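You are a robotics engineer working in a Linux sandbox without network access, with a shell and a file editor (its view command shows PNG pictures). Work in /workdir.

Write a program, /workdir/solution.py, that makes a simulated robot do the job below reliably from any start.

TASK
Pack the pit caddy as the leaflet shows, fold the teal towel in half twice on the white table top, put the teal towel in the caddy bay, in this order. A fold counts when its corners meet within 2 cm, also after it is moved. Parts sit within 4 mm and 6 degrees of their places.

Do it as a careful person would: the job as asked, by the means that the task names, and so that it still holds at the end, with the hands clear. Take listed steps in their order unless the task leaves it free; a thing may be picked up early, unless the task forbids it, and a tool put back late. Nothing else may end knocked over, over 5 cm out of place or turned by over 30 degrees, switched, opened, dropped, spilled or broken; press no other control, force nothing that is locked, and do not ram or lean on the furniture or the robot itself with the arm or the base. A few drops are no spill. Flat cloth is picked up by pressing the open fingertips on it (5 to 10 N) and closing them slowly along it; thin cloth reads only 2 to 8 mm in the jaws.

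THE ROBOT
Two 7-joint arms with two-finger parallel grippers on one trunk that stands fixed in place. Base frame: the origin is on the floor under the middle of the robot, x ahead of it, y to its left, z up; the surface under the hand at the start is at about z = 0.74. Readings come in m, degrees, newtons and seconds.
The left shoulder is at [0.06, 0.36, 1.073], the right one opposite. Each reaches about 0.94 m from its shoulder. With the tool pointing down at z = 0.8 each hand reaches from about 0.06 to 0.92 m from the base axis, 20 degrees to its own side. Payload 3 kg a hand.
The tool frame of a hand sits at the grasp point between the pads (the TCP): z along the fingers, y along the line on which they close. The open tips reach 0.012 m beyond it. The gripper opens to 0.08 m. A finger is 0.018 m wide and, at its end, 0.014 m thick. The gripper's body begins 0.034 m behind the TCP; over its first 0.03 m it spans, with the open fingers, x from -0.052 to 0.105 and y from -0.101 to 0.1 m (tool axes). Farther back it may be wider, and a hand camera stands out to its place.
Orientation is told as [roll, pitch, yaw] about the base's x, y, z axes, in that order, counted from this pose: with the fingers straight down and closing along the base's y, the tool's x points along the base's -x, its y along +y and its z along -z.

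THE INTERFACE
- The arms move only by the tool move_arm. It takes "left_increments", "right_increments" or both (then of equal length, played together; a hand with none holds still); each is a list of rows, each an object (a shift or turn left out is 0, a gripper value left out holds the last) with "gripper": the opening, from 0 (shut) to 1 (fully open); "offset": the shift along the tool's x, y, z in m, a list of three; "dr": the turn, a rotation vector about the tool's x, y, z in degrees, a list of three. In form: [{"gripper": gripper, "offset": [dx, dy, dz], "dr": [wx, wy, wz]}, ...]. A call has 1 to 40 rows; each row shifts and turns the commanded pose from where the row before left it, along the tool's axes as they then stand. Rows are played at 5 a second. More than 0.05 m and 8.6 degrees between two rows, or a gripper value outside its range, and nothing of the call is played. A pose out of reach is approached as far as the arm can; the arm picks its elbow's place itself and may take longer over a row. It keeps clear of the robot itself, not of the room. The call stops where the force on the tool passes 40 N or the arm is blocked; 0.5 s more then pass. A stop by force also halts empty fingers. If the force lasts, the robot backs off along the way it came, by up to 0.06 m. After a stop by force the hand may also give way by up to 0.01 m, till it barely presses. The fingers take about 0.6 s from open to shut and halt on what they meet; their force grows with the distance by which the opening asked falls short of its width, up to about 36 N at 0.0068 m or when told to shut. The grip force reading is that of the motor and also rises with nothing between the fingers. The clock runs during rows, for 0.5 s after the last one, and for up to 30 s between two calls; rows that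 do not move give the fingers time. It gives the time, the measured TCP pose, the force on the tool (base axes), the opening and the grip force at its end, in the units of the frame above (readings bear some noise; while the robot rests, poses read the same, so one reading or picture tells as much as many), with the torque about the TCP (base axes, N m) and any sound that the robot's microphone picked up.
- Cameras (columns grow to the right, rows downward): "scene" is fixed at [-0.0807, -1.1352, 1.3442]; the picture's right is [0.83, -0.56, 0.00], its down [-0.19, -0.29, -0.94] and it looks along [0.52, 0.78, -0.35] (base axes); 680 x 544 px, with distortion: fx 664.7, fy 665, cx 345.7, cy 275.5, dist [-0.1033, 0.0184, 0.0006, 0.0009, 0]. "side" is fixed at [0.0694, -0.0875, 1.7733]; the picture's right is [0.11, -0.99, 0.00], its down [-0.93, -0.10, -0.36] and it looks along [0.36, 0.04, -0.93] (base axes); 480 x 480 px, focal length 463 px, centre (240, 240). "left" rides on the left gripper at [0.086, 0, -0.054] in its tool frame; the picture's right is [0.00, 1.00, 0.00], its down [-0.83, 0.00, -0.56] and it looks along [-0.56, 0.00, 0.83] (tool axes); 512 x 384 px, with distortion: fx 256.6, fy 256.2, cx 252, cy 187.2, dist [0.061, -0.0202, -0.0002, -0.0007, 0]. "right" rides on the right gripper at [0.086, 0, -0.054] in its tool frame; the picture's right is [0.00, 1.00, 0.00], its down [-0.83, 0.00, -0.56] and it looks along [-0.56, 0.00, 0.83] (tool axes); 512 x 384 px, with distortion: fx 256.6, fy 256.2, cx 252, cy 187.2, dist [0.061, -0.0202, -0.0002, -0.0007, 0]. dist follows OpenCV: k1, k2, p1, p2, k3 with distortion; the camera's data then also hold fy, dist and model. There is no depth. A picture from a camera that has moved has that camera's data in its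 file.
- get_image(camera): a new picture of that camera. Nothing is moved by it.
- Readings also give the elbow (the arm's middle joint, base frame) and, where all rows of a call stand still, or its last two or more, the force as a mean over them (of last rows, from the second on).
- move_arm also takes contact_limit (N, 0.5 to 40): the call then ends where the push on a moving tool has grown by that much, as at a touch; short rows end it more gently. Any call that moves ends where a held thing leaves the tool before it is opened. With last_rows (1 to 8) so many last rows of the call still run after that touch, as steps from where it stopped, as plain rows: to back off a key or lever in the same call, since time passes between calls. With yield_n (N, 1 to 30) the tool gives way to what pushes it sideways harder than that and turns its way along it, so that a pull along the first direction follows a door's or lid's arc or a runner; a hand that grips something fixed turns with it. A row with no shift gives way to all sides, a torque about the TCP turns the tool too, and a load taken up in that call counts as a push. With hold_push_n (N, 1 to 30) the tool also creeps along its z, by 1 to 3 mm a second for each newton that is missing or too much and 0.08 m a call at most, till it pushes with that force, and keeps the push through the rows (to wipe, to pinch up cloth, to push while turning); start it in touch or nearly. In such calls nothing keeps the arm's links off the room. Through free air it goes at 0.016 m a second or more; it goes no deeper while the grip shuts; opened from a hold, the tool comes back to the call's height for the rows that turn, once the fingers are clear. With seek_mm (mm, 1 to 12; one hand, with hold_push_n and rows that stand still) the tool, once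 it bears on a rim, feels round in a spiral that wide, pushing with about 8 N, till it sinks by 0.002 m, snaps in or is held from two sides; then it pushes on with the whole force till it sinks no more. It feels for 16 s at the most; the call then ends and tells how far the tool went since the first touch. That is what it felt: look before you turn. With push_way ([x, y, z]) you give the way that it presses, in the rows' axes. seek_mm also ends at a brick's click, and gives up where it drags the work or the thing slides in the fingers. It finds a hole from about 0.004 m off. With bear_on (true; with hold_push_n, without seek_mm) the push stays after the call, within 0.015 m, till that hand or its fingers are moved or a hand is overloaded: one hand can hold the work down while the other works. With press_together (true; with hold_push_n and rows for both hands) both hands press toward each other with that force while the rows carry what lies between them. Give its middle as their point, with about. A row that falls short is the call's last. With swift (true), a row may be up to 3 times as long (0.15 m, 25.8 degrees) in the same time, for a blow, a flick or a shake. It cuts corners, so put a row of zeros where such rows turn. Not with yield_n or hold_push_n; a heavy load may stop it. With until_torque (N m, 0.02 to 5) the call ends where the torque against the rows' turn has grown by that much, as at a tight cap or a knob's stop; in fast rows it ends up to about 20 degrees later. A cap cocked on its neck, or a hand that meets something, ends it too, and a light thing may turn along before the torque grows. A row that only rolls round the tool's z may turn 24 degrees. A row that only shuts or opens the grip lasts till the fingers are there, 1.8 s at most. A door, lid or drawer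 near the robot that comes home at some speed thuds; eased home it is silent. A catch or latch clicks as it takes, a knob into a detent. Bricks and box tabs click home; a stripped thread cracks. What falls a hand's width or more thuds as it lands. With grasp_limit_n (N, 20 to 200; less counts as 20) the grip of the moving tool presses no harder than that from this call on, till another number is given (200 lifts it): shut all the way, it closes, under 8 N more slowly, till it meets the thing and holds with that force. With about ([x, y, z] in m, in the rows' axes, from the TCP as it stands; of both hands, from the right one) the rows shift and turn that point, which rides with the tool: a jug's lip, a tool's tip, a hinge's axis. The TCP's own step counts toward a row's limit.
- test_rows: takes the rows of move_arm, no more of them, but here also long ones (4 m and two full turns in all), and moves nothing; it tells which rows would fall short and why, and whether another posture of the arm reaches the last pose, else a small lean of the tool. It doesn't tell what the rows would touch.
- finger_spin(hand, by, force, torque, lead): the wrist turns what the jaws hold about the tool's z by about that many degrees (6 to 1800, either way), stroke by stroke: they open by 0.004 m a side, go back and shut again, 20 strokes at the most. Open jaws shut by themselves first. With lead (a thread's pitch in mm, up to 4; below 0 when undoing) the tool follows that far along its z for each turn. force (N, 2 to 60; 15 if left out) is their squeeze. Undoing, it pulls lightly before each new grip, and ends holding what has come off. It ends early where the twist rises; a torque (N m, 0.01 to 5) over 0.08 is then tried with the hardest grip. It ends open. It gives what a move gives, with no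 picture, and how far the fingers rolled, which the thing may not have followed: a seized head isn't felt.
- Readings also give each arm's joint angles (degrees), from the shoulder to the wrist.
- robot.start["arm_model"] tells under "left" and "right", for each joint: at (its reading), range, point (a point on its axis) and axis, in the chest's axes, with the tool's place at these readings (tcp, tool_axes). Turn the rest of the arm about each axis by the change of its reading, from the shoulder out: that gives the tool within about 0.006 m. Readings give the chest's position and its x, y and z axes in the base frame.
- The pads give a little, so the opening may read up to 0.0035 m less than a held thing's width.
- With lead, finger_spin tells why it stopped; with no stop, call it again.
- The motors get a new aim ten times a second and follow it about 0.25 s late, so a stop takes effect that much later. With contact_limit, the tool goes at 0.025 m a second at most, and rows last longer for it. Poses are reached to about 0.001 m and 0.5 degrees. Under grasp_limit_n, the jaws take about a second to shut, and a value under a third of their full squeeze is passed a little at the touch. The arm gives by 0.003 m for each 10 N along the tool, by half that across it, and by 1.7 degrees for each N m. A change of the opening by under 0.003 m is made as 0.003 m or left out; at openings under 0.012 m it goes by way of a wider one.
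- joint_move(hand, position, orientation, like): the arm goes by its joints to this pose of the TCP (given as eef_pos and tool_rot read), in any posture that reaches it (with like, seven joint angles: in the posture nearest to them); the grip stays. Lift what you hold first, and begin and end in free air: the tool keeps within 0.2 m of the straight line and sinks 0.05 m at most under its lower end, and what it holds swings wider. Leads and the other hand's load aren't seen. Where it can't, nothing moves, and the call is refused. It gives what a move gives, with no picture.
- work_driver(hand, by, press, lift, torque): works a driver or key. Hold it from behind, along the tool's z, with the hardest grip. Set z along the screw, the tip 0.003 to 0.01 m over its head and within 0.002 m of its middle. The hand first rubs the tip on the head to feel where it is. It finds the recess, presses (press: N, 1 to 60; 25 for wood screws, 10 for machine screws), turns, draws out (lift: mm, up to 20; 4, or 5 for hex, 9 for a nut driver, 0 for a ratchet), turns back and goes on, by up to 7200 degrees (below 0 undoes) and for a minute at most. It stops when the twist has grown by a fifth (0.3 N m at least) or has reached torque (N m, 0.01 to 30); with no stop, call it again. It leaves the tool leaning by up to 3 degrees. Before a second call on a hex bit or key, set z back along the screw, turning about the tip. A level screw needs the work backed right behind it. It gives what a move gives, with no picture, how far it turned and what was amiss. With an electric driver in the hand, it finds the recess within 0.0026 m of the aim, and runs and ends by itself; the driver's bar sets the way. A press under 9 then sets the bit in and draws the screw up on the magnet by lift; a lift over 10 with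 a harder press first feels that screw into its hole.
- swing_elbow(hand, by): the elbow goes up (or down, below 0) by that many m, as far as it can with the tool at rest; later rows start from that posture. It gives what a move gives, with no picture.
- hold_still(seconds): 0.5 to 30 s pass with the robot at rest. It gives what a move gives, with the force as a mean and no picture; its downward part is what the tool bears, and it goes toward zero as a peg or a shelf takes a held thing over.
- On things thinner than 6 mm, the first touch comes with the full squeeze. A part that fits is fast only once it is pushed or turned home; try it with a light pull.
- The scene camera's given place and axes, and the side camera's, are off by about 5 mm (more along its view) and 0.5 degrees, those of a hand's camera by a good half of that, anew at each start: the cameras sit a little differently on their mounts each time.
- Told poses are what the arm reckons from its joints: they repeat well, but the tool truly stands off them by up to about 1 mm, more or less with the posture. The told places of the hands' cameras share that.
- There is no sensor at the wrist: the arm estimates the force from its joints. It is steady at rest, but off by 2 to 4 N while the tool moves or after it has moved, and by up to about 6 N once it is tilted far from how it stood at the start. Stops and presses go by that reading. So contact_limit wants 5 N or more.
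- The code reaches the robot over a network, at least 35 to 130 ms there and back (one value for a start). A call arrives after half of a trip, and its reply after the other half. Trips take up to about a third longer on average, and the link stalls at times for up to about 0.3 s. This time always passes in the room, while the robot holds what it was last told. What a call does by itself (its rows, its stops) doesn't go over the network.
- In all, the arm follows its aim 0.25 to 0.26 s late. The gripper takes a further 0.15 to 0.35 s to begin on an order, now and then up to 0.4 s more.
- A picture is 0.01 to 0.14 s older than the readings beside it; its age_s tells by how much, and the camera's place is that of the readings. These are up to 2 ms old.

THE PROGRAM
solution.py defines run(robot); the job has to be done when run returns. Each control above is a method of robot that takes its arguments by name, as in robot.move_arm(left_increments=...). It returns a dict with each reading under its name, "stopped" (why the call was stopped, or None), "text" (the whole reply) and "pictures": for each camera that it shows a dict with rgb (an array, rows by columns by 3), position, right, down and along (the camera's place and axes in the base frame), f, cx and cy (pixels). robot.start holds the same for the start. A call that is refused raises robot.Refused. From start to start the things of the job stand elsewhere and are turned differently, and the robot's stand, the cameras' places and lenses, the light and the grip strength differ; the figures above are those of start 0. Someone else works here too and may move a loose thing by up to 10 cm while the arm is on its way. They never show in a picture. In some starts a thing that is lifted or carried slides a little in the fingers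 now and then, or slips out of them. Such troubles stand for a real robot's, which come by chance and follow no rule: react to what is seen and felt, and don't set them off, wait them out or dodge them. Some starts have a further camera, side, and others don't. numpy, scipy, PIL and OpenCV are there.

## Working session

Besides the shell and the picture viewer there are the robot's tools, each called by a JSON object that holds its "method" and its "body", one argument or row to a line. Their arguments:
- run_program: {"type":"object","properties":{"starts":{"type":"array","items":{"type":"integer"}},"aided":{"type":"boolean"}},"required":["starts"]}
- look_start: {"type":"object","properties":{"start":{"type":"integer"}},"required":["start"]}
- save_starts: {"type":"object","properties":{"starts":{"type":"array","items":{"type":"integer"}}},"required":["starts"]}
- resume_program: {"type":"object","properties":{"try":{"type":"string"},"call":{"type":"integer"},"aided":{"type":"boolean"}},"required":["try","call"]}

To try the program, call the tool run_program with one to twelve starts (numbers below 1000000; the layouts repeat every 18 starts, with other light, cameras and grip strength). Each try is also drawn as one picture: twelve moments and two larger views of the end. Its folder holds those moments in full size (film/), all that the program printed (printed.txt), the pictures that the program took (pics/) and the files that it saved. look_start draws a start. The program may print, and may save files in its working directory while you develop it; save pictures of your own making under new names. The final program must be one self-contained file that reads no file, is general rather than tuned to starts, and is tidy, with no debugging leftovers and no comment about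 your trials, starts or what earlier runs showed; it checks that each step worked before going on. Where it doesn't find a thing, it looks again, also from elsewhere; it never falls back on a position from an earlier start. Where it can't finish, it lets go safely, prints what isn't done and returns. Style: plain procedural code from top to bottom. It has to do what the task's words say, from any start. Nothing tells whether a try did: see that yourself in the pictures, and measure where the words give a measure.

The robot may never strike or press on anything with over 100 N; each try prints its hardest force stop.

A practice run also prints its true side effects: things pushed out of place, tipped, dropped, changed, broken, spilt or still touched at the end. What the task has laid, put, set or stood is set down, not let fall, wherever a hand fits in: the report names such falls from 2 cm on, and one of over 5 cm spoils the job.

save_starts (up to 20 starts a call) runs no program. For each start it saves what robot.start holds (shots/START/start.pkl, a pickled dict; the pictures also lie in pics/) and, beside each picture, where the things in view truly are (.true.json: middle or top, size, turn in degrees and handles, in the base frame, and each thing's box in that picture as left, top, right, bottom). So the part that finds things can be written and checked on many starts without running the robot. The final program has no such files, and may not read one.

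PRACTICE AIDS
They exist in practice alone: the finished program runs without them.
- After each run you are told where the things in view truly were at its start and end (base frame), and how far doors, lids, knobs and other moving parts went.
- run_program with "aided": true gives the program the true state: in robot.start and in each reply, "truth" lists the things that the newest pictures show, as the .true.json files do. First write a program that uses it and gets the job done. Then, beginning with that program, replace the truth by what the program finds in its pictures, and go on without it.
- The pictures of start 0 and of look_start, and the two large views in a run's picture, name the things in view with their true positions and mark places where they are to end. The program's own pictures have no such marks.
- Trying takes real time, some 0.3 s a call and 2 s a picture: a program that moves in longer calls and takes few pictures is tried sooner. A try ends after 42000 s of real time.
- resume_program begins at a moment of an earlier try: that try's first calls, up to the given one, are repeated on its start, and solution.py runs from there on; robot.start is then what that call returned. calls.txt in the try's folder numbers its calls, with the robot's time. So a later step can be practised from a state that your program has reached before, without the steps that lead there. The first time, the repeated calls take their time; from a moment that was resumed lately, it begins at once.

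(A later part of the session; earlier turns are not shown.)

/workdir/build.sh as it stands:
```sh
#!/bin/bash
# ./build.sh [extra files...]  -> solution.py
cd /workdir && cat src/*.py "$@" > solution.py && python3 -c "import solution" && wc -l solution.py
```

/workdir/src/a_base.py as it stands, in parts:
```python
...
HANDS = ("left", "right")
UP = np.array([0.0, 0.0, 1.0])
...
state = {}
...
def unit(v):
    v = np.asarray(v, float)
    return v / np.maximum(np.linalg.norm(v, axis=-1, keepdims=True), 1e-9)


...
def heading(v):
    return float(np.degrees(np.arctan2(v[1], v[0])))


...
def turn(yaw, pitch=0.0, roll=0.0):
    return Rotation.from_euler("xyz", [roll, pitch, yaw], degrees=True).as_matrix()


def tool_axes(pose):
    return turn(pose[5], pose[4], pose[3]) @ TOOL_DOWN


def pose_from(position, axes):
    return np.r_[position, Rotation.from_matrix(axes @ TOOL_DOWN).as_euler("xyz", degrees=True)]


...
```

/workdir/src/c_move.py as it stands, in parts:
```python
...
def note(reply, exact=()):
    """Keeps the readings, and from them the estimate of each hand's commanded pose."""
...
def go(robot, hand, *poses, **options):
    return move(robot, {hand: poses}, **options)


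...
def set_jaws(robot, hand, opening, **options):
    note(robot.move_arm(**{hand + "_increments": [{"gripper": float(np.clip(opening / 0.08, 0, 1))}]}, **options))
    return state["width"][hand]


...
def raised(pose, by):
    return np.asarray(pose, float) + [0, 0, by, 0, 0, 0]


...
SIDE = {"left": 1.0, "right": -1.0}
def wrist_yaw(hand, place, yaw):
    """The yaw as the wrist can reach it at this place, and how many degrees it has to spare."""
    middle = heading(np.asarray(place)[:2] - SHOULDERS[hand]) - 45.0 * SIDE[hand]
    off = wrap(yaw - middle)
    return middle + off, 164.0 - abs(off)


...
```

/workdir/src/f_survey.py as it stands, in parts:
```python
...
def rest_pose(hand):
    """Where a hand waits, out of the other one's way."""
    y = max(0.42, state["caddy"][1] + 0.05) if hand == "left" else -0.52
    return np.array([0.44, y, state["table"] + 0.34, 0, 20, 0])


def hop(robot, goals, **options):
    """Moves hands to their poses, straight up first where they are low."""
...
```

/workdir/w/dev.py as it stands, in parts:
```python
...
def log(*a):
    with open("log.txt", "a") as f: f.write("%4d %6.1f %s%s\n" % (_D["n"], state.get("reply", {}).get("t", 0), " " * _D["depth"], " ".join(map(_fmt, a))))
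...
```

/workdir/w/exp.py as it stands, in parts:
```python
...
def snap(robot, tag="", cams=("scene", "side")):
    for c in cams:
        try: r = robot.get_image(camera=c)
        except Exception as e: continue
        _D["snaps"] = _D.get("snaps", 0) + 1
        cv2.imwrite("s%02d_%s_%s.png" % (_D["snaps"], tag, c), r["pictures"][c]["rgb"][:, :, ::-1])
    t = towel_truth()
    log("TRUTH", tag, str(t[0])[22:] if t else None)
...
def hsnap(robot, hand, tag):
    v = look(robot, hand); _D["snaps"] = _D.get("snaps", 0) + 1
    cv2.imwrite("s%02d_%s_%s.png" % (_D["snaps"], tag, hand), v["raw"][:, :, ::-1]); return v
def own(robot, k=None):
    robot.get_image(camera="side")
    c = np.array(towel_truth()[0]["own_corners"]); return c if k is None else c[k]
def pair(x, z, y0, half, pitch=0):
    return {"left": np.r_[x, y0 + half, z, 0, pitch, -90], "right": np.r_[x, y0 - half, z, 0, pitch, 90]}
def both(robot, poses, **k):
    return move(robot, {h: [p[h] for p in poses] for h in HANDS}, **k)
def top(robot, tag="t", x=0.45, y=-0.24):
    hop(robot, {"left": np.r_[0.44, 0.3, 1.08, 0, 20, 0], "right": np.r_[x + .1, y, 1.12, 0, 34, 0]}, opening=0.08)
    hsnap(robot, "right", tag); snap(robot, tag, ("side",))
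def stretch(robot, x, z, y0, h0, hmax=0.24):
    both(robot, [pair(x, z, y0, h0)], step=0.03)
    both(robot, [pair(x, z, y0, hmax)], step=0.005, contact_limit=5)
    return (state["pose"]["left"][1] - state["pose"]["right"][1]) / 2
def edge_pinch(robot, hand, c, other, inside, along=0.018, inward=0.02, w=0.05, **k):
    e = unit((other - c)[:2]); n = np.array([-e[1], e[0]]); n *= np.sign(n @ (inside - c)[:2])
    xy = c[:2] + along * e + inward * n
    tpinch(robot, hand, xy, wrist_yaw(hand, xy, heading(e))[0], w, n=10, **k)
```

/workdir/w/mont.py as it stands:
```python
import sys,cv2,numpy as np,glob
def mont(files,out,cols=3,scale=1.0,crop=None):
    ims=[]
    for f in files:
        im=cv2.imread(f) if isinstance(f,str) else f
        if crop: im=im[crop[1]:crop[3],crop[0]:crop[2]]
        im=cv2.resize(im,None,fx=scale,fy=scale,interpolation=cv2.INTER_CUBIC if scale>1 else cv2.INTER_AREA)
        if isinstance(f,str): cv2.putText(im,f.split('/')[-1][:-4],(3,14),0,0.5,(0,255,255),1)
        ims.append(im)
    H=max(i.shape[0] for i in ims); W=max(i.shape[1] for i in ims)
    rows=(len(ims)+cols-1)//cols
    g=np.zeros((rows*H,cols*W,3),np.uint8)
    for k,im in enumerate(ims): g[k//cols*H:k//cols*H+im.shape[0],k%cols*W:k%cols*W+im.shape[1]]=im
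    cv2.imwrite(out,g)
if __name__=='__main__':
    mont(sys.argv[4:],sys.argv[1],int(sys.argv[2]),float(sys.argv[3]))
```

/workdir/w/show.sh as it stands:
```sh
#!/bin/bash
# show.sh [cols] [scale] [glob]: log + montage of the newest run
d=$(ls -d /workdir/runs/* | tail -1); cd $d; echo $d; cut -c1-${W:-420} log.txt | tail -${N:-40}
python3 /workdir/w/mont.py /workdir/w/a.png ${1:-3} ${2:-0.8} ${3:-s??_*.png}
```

View /workdir/w/a.png

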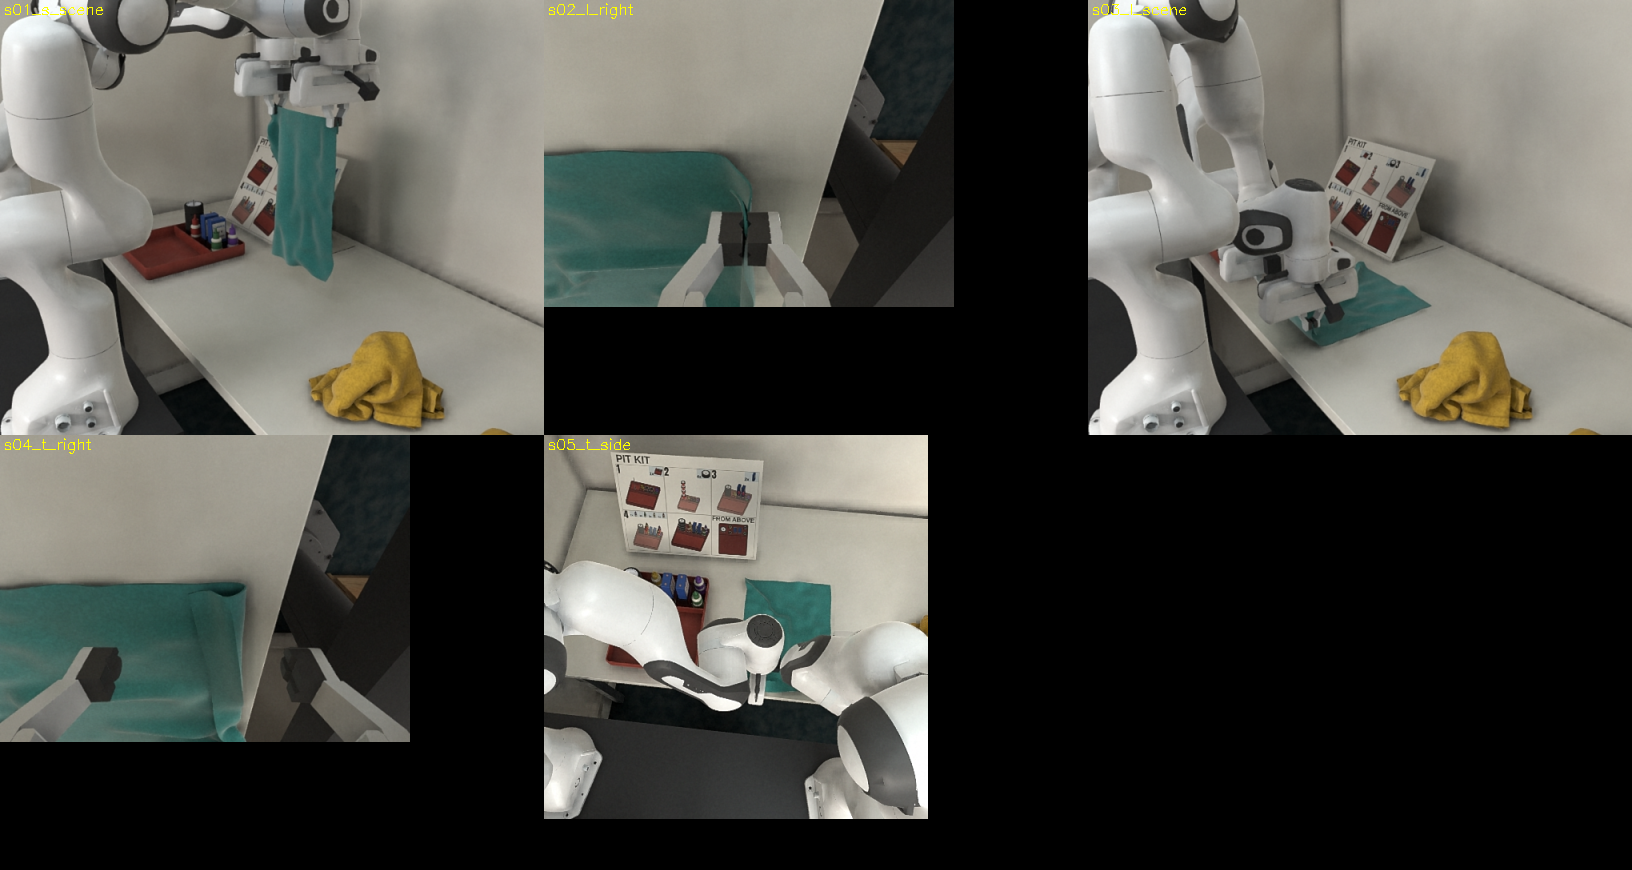

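```bash
cd /workdir && cat >> w/exp.py <<'E'
def home(robot):
    for h in HANDS:
        hop(robot, {h: np.r_[0.5, 0.1 if h == "left" else -0.4, 1.05, 0, 0, -30 * SIDE[h]]})
        note(robot.swing_elbow(hand=h, by=0.2))
def lean(p, deg):
    """fingers lean toward +x by deg"""
    return {h: pose_from(q[:3], turn(0, -deg) @ tool_axes(q)) for h, q in p.items()}
E
cat > w/e1.py <<'E'
CKPT = 0
def experiment(robot):
    home(robot)
    c = own(robot); mid = c.mean(0)
    edge_pinch(robot, "left", c[2], c[3], mid, along=0.02, pitch=-10); hsnap(robot, "left", "p")
    edge_pinch(robot, "right", c[3], c[2], mid, along=0.02); hsnap(robot, "right", "p")
    y0 = -0.17
    both(robot, [pair(0.6, 0.9, y0, 0.11, -10)], step=0.025)
    h = stretch(robot, 0.45, 1.17, y0, 0.105); log(h); snap(robot, "s", ("scene",))
    h -= 0.004
    both(robot, [lean(pair(0.30, 1.13, y0, h), -25)], step=0.025); note(robot.hold_still(seconds=1.0))
    both(robot, [lean(pair(0.34, 1.10, y0, h), -25), lean(pair(0.43, 1.045, y0, h), -20), pair(0.66, 0.79, y0, h, -15), pair(0.69, 0.758, y0, h, -15)], step=0.025)
    hsnap(robot, "right", "l"); snap(robot, "l", ("scene",))
    both(robot, [pair(0.69, 0.758, y0, h, -15)], opening=0.015); note(robot.hold_still(seconds=0.5))
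    both(robot, [pair(0.725, 0.758, y0, h, -15)], step=0.008); hsnap(robot, "right", "w")
    both(robot, [pair(0.725, 0.80, y0, h, -15)], step=0.02)
    top(robot)
E
./build.sh w/dev.py w/exp.py w/e1.py
```

```text
1402 solution.py
```

{"method": "resume_program", "body": {
  "try": "021_start0",
  "call": 349,
  "aided": true
}}

```text
start 0: the program ran to its end; ended at 570 s after 30 calls; force stops 4, the hardest at 82 N; side effects: none; picture: runs/022_start0/film.png
truly, at the start (base frame, m): white dish wheel middle [0.401, -0.104, 0.752], turned -163.0 degrees; white dish wheel middle [0.381, -0.009, 0.752], turned -73.0 degrees; white dish wheel middle [0.522, -0.069, 0.752], turned 60.0 degrees; white dish wheel middle [0.614, -0.023, 0.752], turned -75.0 degrees; red oil bottle middle [0.305, -0.12, 0.784], turned 99.0 degrees; yellow oil bottle middle [0.663, 0.083, 0.784], turned 179.0 degrees; green oil bottle middle [0.4, -0.232, 0.784], turned -148.0 degrees; purple oil bottle middle [0.53, -0.155, 0.784], turned -168.0 degrees; short race pack middle [0.52, -0.224, 0.788], turned -136.0 degrees; short race pack middle [0.629, -0.112, 0.788], turned -123.0 degrees; teal towel middle [0.697, -0.257, 0.759], its own corners [[0.663, -0.213, 0.744], [0.61, -0.301, 0.741], [0.785, -0.3, 0.741], [0.756, -0.135, 0.741]], 24% lying open; white table top top [0.6, -0.25, 0.74], turned -90.0 degrees; caddy bay top [0.408, 0.18, 0.744], turned -90.0 degrees; leaflet middle [0.795, 0.13, 0.873], turned -88.0 degrees; pit caddy middle [0.46, 0.18, 0.799], turned -90.0 degrees; yellow club t-shirt middle [0.475, -0.608, 0.776], its own corners (two of the hem, then the upper outer ends) [[0.396, -0.607, 0.742], [0.468, -0.597, 0.742],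 [0.522, -0.7, 0.741], [0.42, -0.525, 0.741]], the middle of its top edge [0.556, -0.62, 0.745], 19% lying open
truly, at the end (base frame, m): white dish wheel middle [0.554, 0.269, 0.831], turned 178.0 degrees; white dish wheel middle [0.554, 0.268, 0.756], turned -114.0 degrees; white dish wheel middle [0.554, 0.269, 0.806], turned -73.0 degrees; white dish wheel middle [0.554, 0.268, 0.781], turned 116.0 degrees; red oil bottle middle [0.528, 0.208, 0.788], turned 39.0 degrees; yellow oil bottle middle [0.58, 0.208, 0.788], turned 119.0 degrees; green oil bottle middle [0.528, 0.078, 0.788], turned -116.0 degrees; purple oil bottle middle [0.581, 0.079, 0.788], turned 159.0 degrees; short race pack middle [0.554, 0.122, 0.792], turned 90.0 degrees; short race pack middle [0.554, 0.164, 0.792], turned -90.0 degrees; teal towel middle [0.471, 0.032, 0.762], its own corners [[0.345, -0.044, 0.741], [0.4, 0.088, 0.755], [0.681, 0.082, 0.745], [0.504, -0.04, 0.741]], 34% lying open; white table top top [0.6, -0.25, 0.74], turned -90.0 degrees; caddy bay top [0.408, 0.18, 0.744], turned -90.0 degrees; pit caddy middle [0.46, 0.18, 0.799], turned -90.0 degrees
```

```bash
cd /workdir; w/show.sh 4 0.7
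```

```text
/workdir/runs/022_start0
   1  508.8 TEXT left hand out of reach, approached as far as the arm can: row 3 (row 3: the arm would meet the other arm; short by 0.035 m and 0.0 degrees)
   2  510.0 SWING {hand:left,by:0.2} [0.183, 0.248, 1.354] [0.134, -0.297, 1.385]
   3  510.9 TEXT right hand out of reach, approached as far as the arm can: row 1 (row 1: the arm would meet the other arm; short by 0.019 m and 0.0 degrees)
   4  512.6 SWING {hand:right,by:0.2} [0.183, 0.248, 1.354] [0.074, -0.249, 1.38]
   8  518.0 move None [] [l, [ 0.615 -0.077  0.756], [-1.5 -1.7  6.9], 0.0038]
  12  531.0 move None [] [r, [ 0.6213 -0.3045  0.7539], [-1.3  0.   7.1], 0.001]
  16  544.8 move None [] [l, [0.4507 0.0702 1.1698], [-0.2 -2.7 -1.2], 0.0035] [r, [ 0.4507 -0.4111  1.1715], [-2.   0.1  2.4], 0.0006]
  16  550.9 0.2407
  17  550.9 TRUTH s  'centre': [0.447, 0.046, 0.954], 'corners': [[0.372, 0.047, 0.816], [0.434, -0.021, 0.776], [0.506, 0.013, 0.943], [0.502, 0.099, 0.844]], 'top_z': 1.181, 'own_corners': [[0.434, -0.021, 0.776], [0.488, 0.104, 0.85], [0.453, 0.092, 1.168], [0.487, 0.055, 0.945]], 'lies_open': 0.12}
  20  554.6 STOP stopped in row 24 (left hand): the force on the tool passed its limit at 82 N (the reading [] [l, [0.6612 0.0634 0.7999], [ 0.3 -1.3 -0.3], 0.0035] [r, [ 0.6612 -0.4048  0.7868], [-2.4  0.4  0. ], 0.0006]
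  22  559.9 TRUTH l  'centre': [0.469, 0.033, 0.766], 'corners': [[0.349, 0.087, 0.775], [0.322, -0.04, 0.757], [0.662, 0.026, 0.775], [0.662, 0.083, 0.793]], 'top_z': 0.807, 'own_corners': [[0.344, -0.044, 0.741], [0.395, 0.089, 0.755], [0.662, 0.083, 0.793], [0.503, -0.038, 0.741]], 'lies_open': 0.32}
  23  559.9 STOP stopped in row 2 (left hand): the force on the tool passed its limit at 44 N (the readings [] [l, [0.6712 0.0626 0.7992], [ 1.9 -1.1 -0.9], 0.0144] [r, [ 0.6715 -0.4047  0.7769], [-1.  -1.5 -0.7], 0.0147]
  25  562.3 STOP stopped in row 6 (left hand): the force on the tool passed its limit at 40 N (the readings [] [l, [0.6975 0.0644 0.7815], [ 0.7 -1.9 -1.3], 0.0144] [r, [ 0.6983 -0.4058  0.768 ], [-1.  -0.5  1. ], 0.0147]
  27  564.0 STOP stopped in row 3 (left hand): the force on the tool passed its limit at 63 N (the readings [] [l, [0.7062 0.0651 0.7897], [-2.1 -1.8 -0.3], 0.0144] [r, [ 0.7074 -0.4057  0.7796], [-0.3  0.2  0.4], 0.0147]
  30  570.0 TRUTH t  'centre': [0.471, 0.032, 0.762], 'corners': [[0.352, 0.085, 0.775], [0.325, -0.041, 0.758], [0.648, 0.005, 0.744], [0.686, 0.078, 0.76]], 'top_z': 0.806, 'own_corners': [[0.345, -0.044, 0.741], [0.4, 0.088, 0.755], [0.681, 0.082, 0.745], [0.504, -0.04, 0.741]], 'lies_open': 0.34}
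```

View /workdir/w/a.png

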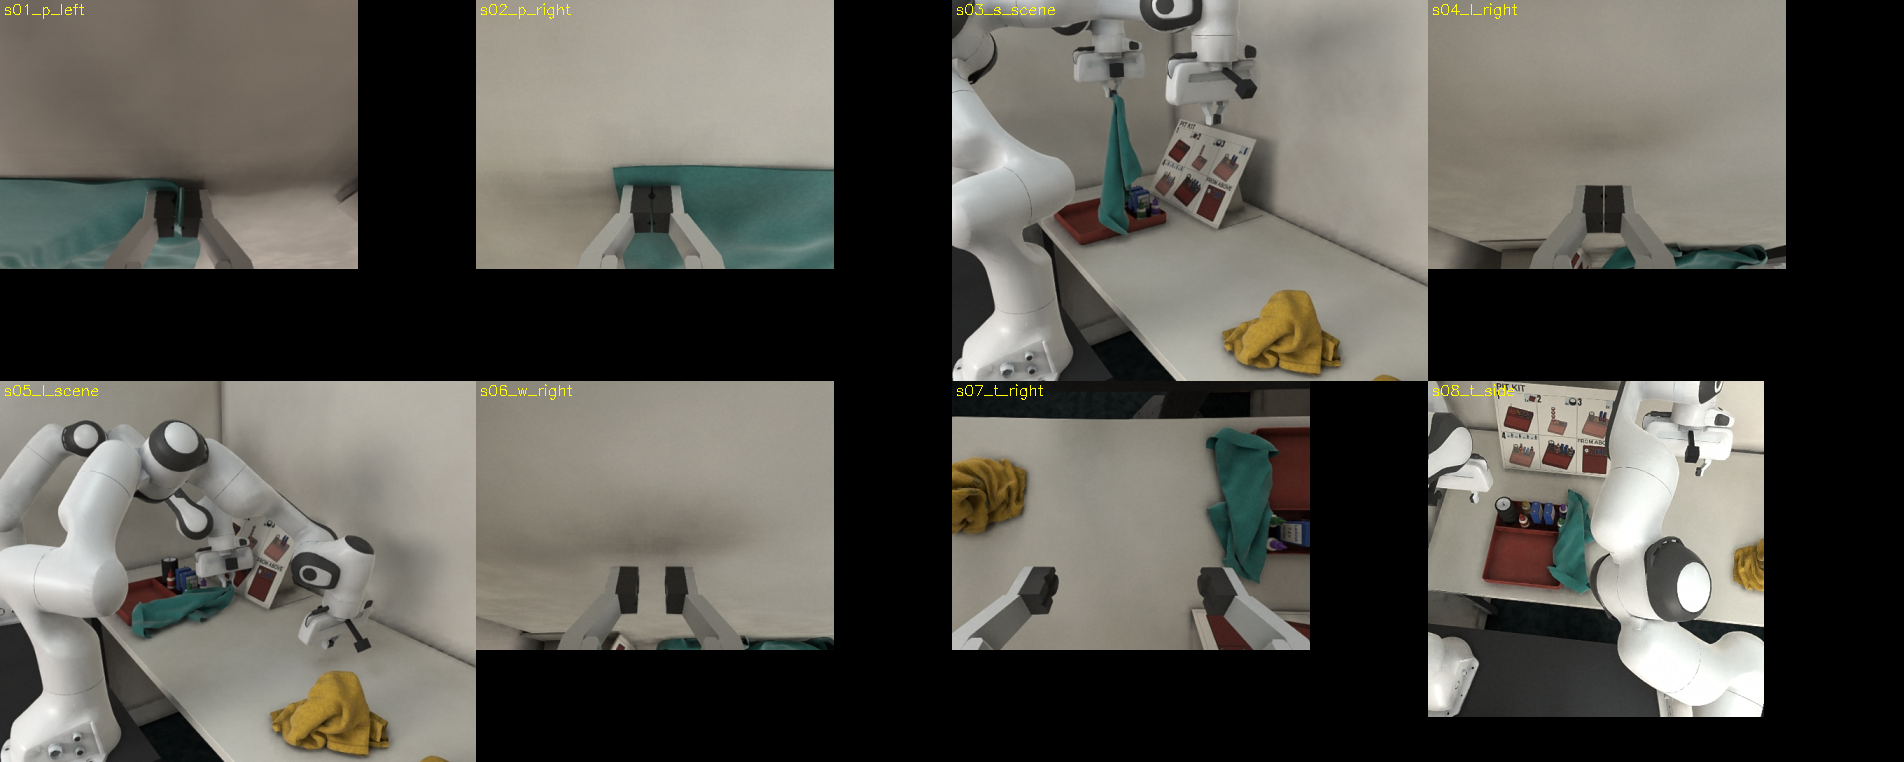

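```bash
cd /workdir && cat >> w/exp.py <<'E'
def pinch2(robot, hand, xy, inward, w, roll=0, push=7, n=10, pitch=0, flip=0):
    """inward: unit vector from the edge into the cloth; roll>0 lowers the outer finger"""
    yaw = wrist_yaw(hand, xy, heading(inward) - 90 + flip)[0]
    pose = np.array([xy[0], xy[1], 0.752, 0, pitch, yaw], float)
    ax = np.cross(np.r_[inward, 0], UP)
    pose = pose_from(pose[:3], Rotation.from_rotvec(ax * roll, degrees=True).as_matrix() @ tool_axes(pose)); pose[5] = yaw
    hop(robot, {hand: raised(pose, 0.05)}, opening=w)
    go(robot, hand, raised(pose, 0.008), step=0.02)
    rows = [{}] * 4 + [{"gripper": w / 0.08 * (1 - (k + 1) / n)} for k in range(n)] + [{}] * 2
    note(robot.move_arm(**{hand + "_increments": rows}, hold_push_n=push, push_way=(tool_axes(pose).T @ -UP).tolist(), grasp_limit_n=200), exact=(hand,))
    return pose
def unjam(robot):
    go(robot, "right", state["aim"]["right"] + [0.12, -0.1, 0.1, 0, 0, 0])
    hop(robot, {"left": rest_pose("left")})
    hop(robot, {"right": np.r_[0.55, -0.35, 1.0, 0, 0, 0]}); note(robot.swing_elbow(hand="right", by=0.2))
E
cat > w/e1.py <<'E'
CKPT = 0
def experiment(robot):
    unjam(robot)
    for k, (w, inside, roll, spot) in enumerate([(0.04, 0.03, 0, 0.02), (0.05, 0.02, 3, 0.14), (0.03, 0.024, 0, 0.24), (0.04, 0.016, 4, 0.02), (0.05, 0.034, 0, 0.14), (0.03, 0.012, 5, 0.24)]):
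        c = own(robot); e = unit((c[2] - c[3])[:2]); n = np.array([-e[1], e[0]])
        xy = c[3][:2] + e * spot + n * inside
        pose = pinch2(robot, "right", xy, n, w, roll); hsnap(robot, "right", "p%d" % k)
        go(robot, "right", raised(pose, 0.04), step=0.02); log("variant", k, state["width"]["right"])
        hsnap(robot, "right", "u%d" % k)
        out = pose + np.r_[-n * (inside + 0.004), 0.005, 0, 0, 0]
        go(robot, "right", pose + np.r_[-n * inside * .3, 0.005, 0, 0, 0], step=0.02); set_jaws(robot, "right", 0.016)
        go(robot, "right", out + np.r_[-n * 0.02, 0, 0, 0, 0], step=0.008); go(robot, "right", raised(out, 0.05))
        hsnap(robot, "right", "r%d" % k); log(own(robot)[2:].ravel())
E
./build.sh w/dev.py w/exp.py w/e1.py
```

```text
1413 solution.py
```

{"method": "resume_program", "body": {
  "try": "021_start0",
  "call": 349,
  "aided": true
}}

```text
start 0: the program ran to its end; ended at 619 s after 83 calls; force stops 4, the hardest at 58 N; side effects: pit kit leaflet is still touched; picture: runs/023_start0/film.png
truly, at the start (base frame, m): white dish wheel middle [0.401, -0.104, 0.752], turned -163.0 degrees; white dish wheel middle [0.381, -0.009, 0.752], turned -73.0 degrees; white dish wheel middle [0.522, -0.069, 0.752], turned 60.0 degrees; white dish wheel middle [0.614, -0.023, 0.752], turned -75.0 degrees; red oil bottle middle [0.305, -0.12, 0.784], turned 99.0 degrees; yellow oil bottle middle [0.663, 0.083, 0.784], turned 179.0 degrees; green oil bottle middle [0.4, -0.232, 0.784], turned -148.0 degrees; purple oil bottle middle [0.53, -0.155, 0.784], turned -168.0 degrees; short race pack middle [0.52, -0.224, 0.788], turned -136.0 degrees; short race pack middle [0.629, -0.112, 0.788],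 turned -123.0 degrees; teal towel middle [0.697, -0.257, 0.759], its own corners [[0.663, -0.213, 0.744], [0.61, -0.301, 0.741], [0.785, -0.3, 0.741], [0.756, -0.135, 0.741]], 24% lying open; white table top top [0.6, -0.25, 0.74], turned -90.0 degrees; caddy bay top [0.408, 0.18, 0.744], turned -90.0 degrees; leaflet middle [0.795, 0.13, 0.873], turned -88.0 degrees; pit caddy middle [0.46, 0.18, 0.799], turned -90.0 degrees; yellow club t-shirt middle [0.475, -0.608, 0.776], its own corners (two of the hem, then the upper outer ends) [[0.396, -0.607, 0.742], [0.468, -0.597, 0.742], [0.522, -0.7, 0.741], [0.42, -0.525, 0.741]], the middle of its top edge [0.556, -0.62, 0.745], 19% lying open
truly, at the end (base frame, m): white dish wheel middle [0.554, 0.269, 0.831], turned 177.0 degrees; white dish wheel middle [0.554, 0.268, 0.756], turned -114.0 degrees; white dish wheel middle [0.553, 0.269, 0.806], turned -73.0 degrees; white dish wheel middle [0.554, 0.268, 0.781], turned 116.0 degrees; red oil bottle middle [0.528, 0.209, 0.788], turned 39.0 degrees; yellow oil bottle middle [0.58, 0.209, 0.788], turned 119.0 degrees; green oil bottle middle [0.528, 0.079, 0.788], turned -116.0 degrees; purple oil bottle middle [0.58, 0.079, 0.788], turned 163.0 degrees; short race pack middle [0.554, 0.122, 0.792], turned 90.0 degrees; short race pack middle [0.554, 0.165, 0.792], turned -90.0 degrees; teal towel middle [0.545, -0.202, 0.745], its own corners [[0.411, -0.339, 0.75], [0.403, -0.096, 0.76], [0.718, -0.072, 0.741], [0.63, -0.277, 0.741]], 75% lying open; white table top top [0.6, -0.25, 0.74], turned -90.0 degrees; caddy bay top [0.408, 0.18, 0.744], turned -90.0 degrees; leaflet middle [0.831, 0.131, 0.884], turned -79.0 degrees; pit caddy middle [0.46, 0.18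, 0.799], turned -90.0 degrees
```

```bash
cd /workdir; w/show.sh 6 0.6 | grep -v set_jaws
```

```text
/workdir/runs/023_start0
   4  520.2 SWING {hand:right,by:0.2} [0.05, 0.3509, 1.399] [0.1159, -0.2981, 1.389]
   7  525.8 SWING {hand:right,by:0.1} [0.05, 0.3509, 1.399] [0.2799, -0.3621, 1.315]
   9  528.8 move None [] [r, [ 0.6114 -0.3044  0.7539], [-4.2 -2.2  7.3], 0.0026]
  11  534.1 variant 0 0.0026
  18  540.7 [ 0.664 -0.048  0.743  0.647 -0.318  0.741]
  22  544.3 move None [] [r, [ 0.638  -0.1764  0.7545], [ 0.2 -1.7  6.4], 0.0022]
  24  550.2 variant 1 0.0022
  31  555.2 [ 0.675 -0.055  0.741  0.642 -0.309  0.742]
  34  557.4 STOP stopped in row 3 (right hand): the force on the tool passed its limit at 40 N (the reading [] [r, [ 0.6488 -0.0679  0.7788], [-1.1  0.6 -1.1], 0.0304]
  35  558.6 move None [] [r, [ 0.6487 -0.0676  0.7667], [-3.7  0.3  5.7], 0]
  37  564.5 variant 2 0
  44  569.9 [ 0.677 -0.055  0.741  0.642 -0.309  0.742]
  48  573.9 move None [] [r, [ 0.6297 -0.2868  0.7554], [-0.6 -1.4  7.8], 0.0022]
  50  583.6 variant 3 0.0019
  57  588.4 [ 0.678 -0.05   0.742  0.625 -0.28   0.742]
  61  593.6 move None [] [r, [ 0.6244 -0.1356  0.7536], [ 0.3 -0.5  7.7], 0.0022]
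  63  598.7 variant 4 0.0022
  70  603.9 [ 0.718 -0.072  0.741  0.63  -0.277  0.741]
  73  605.8 STOP stopped in row 3 (right hand): the force on the tool passed its limit at 51 N (the reading [] [r, [ 0.7157 -0.0465  0.7895], [-5.1  0.6  1.3], 0.0301]
  74  607.0 move None [] [r, [ 0.7161 -0.047   0.79  ], [-6.6  0.4  5.4], 0]
  76  613.0 variant 5 0
  78  613.0 STOP stopped in row 2 (right hand): the force on the tool passed its limit at 58 N (the reading [] [r, [ 0.7134 -0.0488  0.7925], [-3.9  0.2  1.7], 0.0099]
  80  616.0 STOP stopped in row 4 (right hand): the force on the tool passed its limit at 58 N (the reading [] [r, [ 0.7192 -0.0488  0.7937], [-4.2 -0.9  0.8], 0.016]
  83  618.3 [ 0.718 -0.072  0.741  0.63  -0.277  0.741]
```

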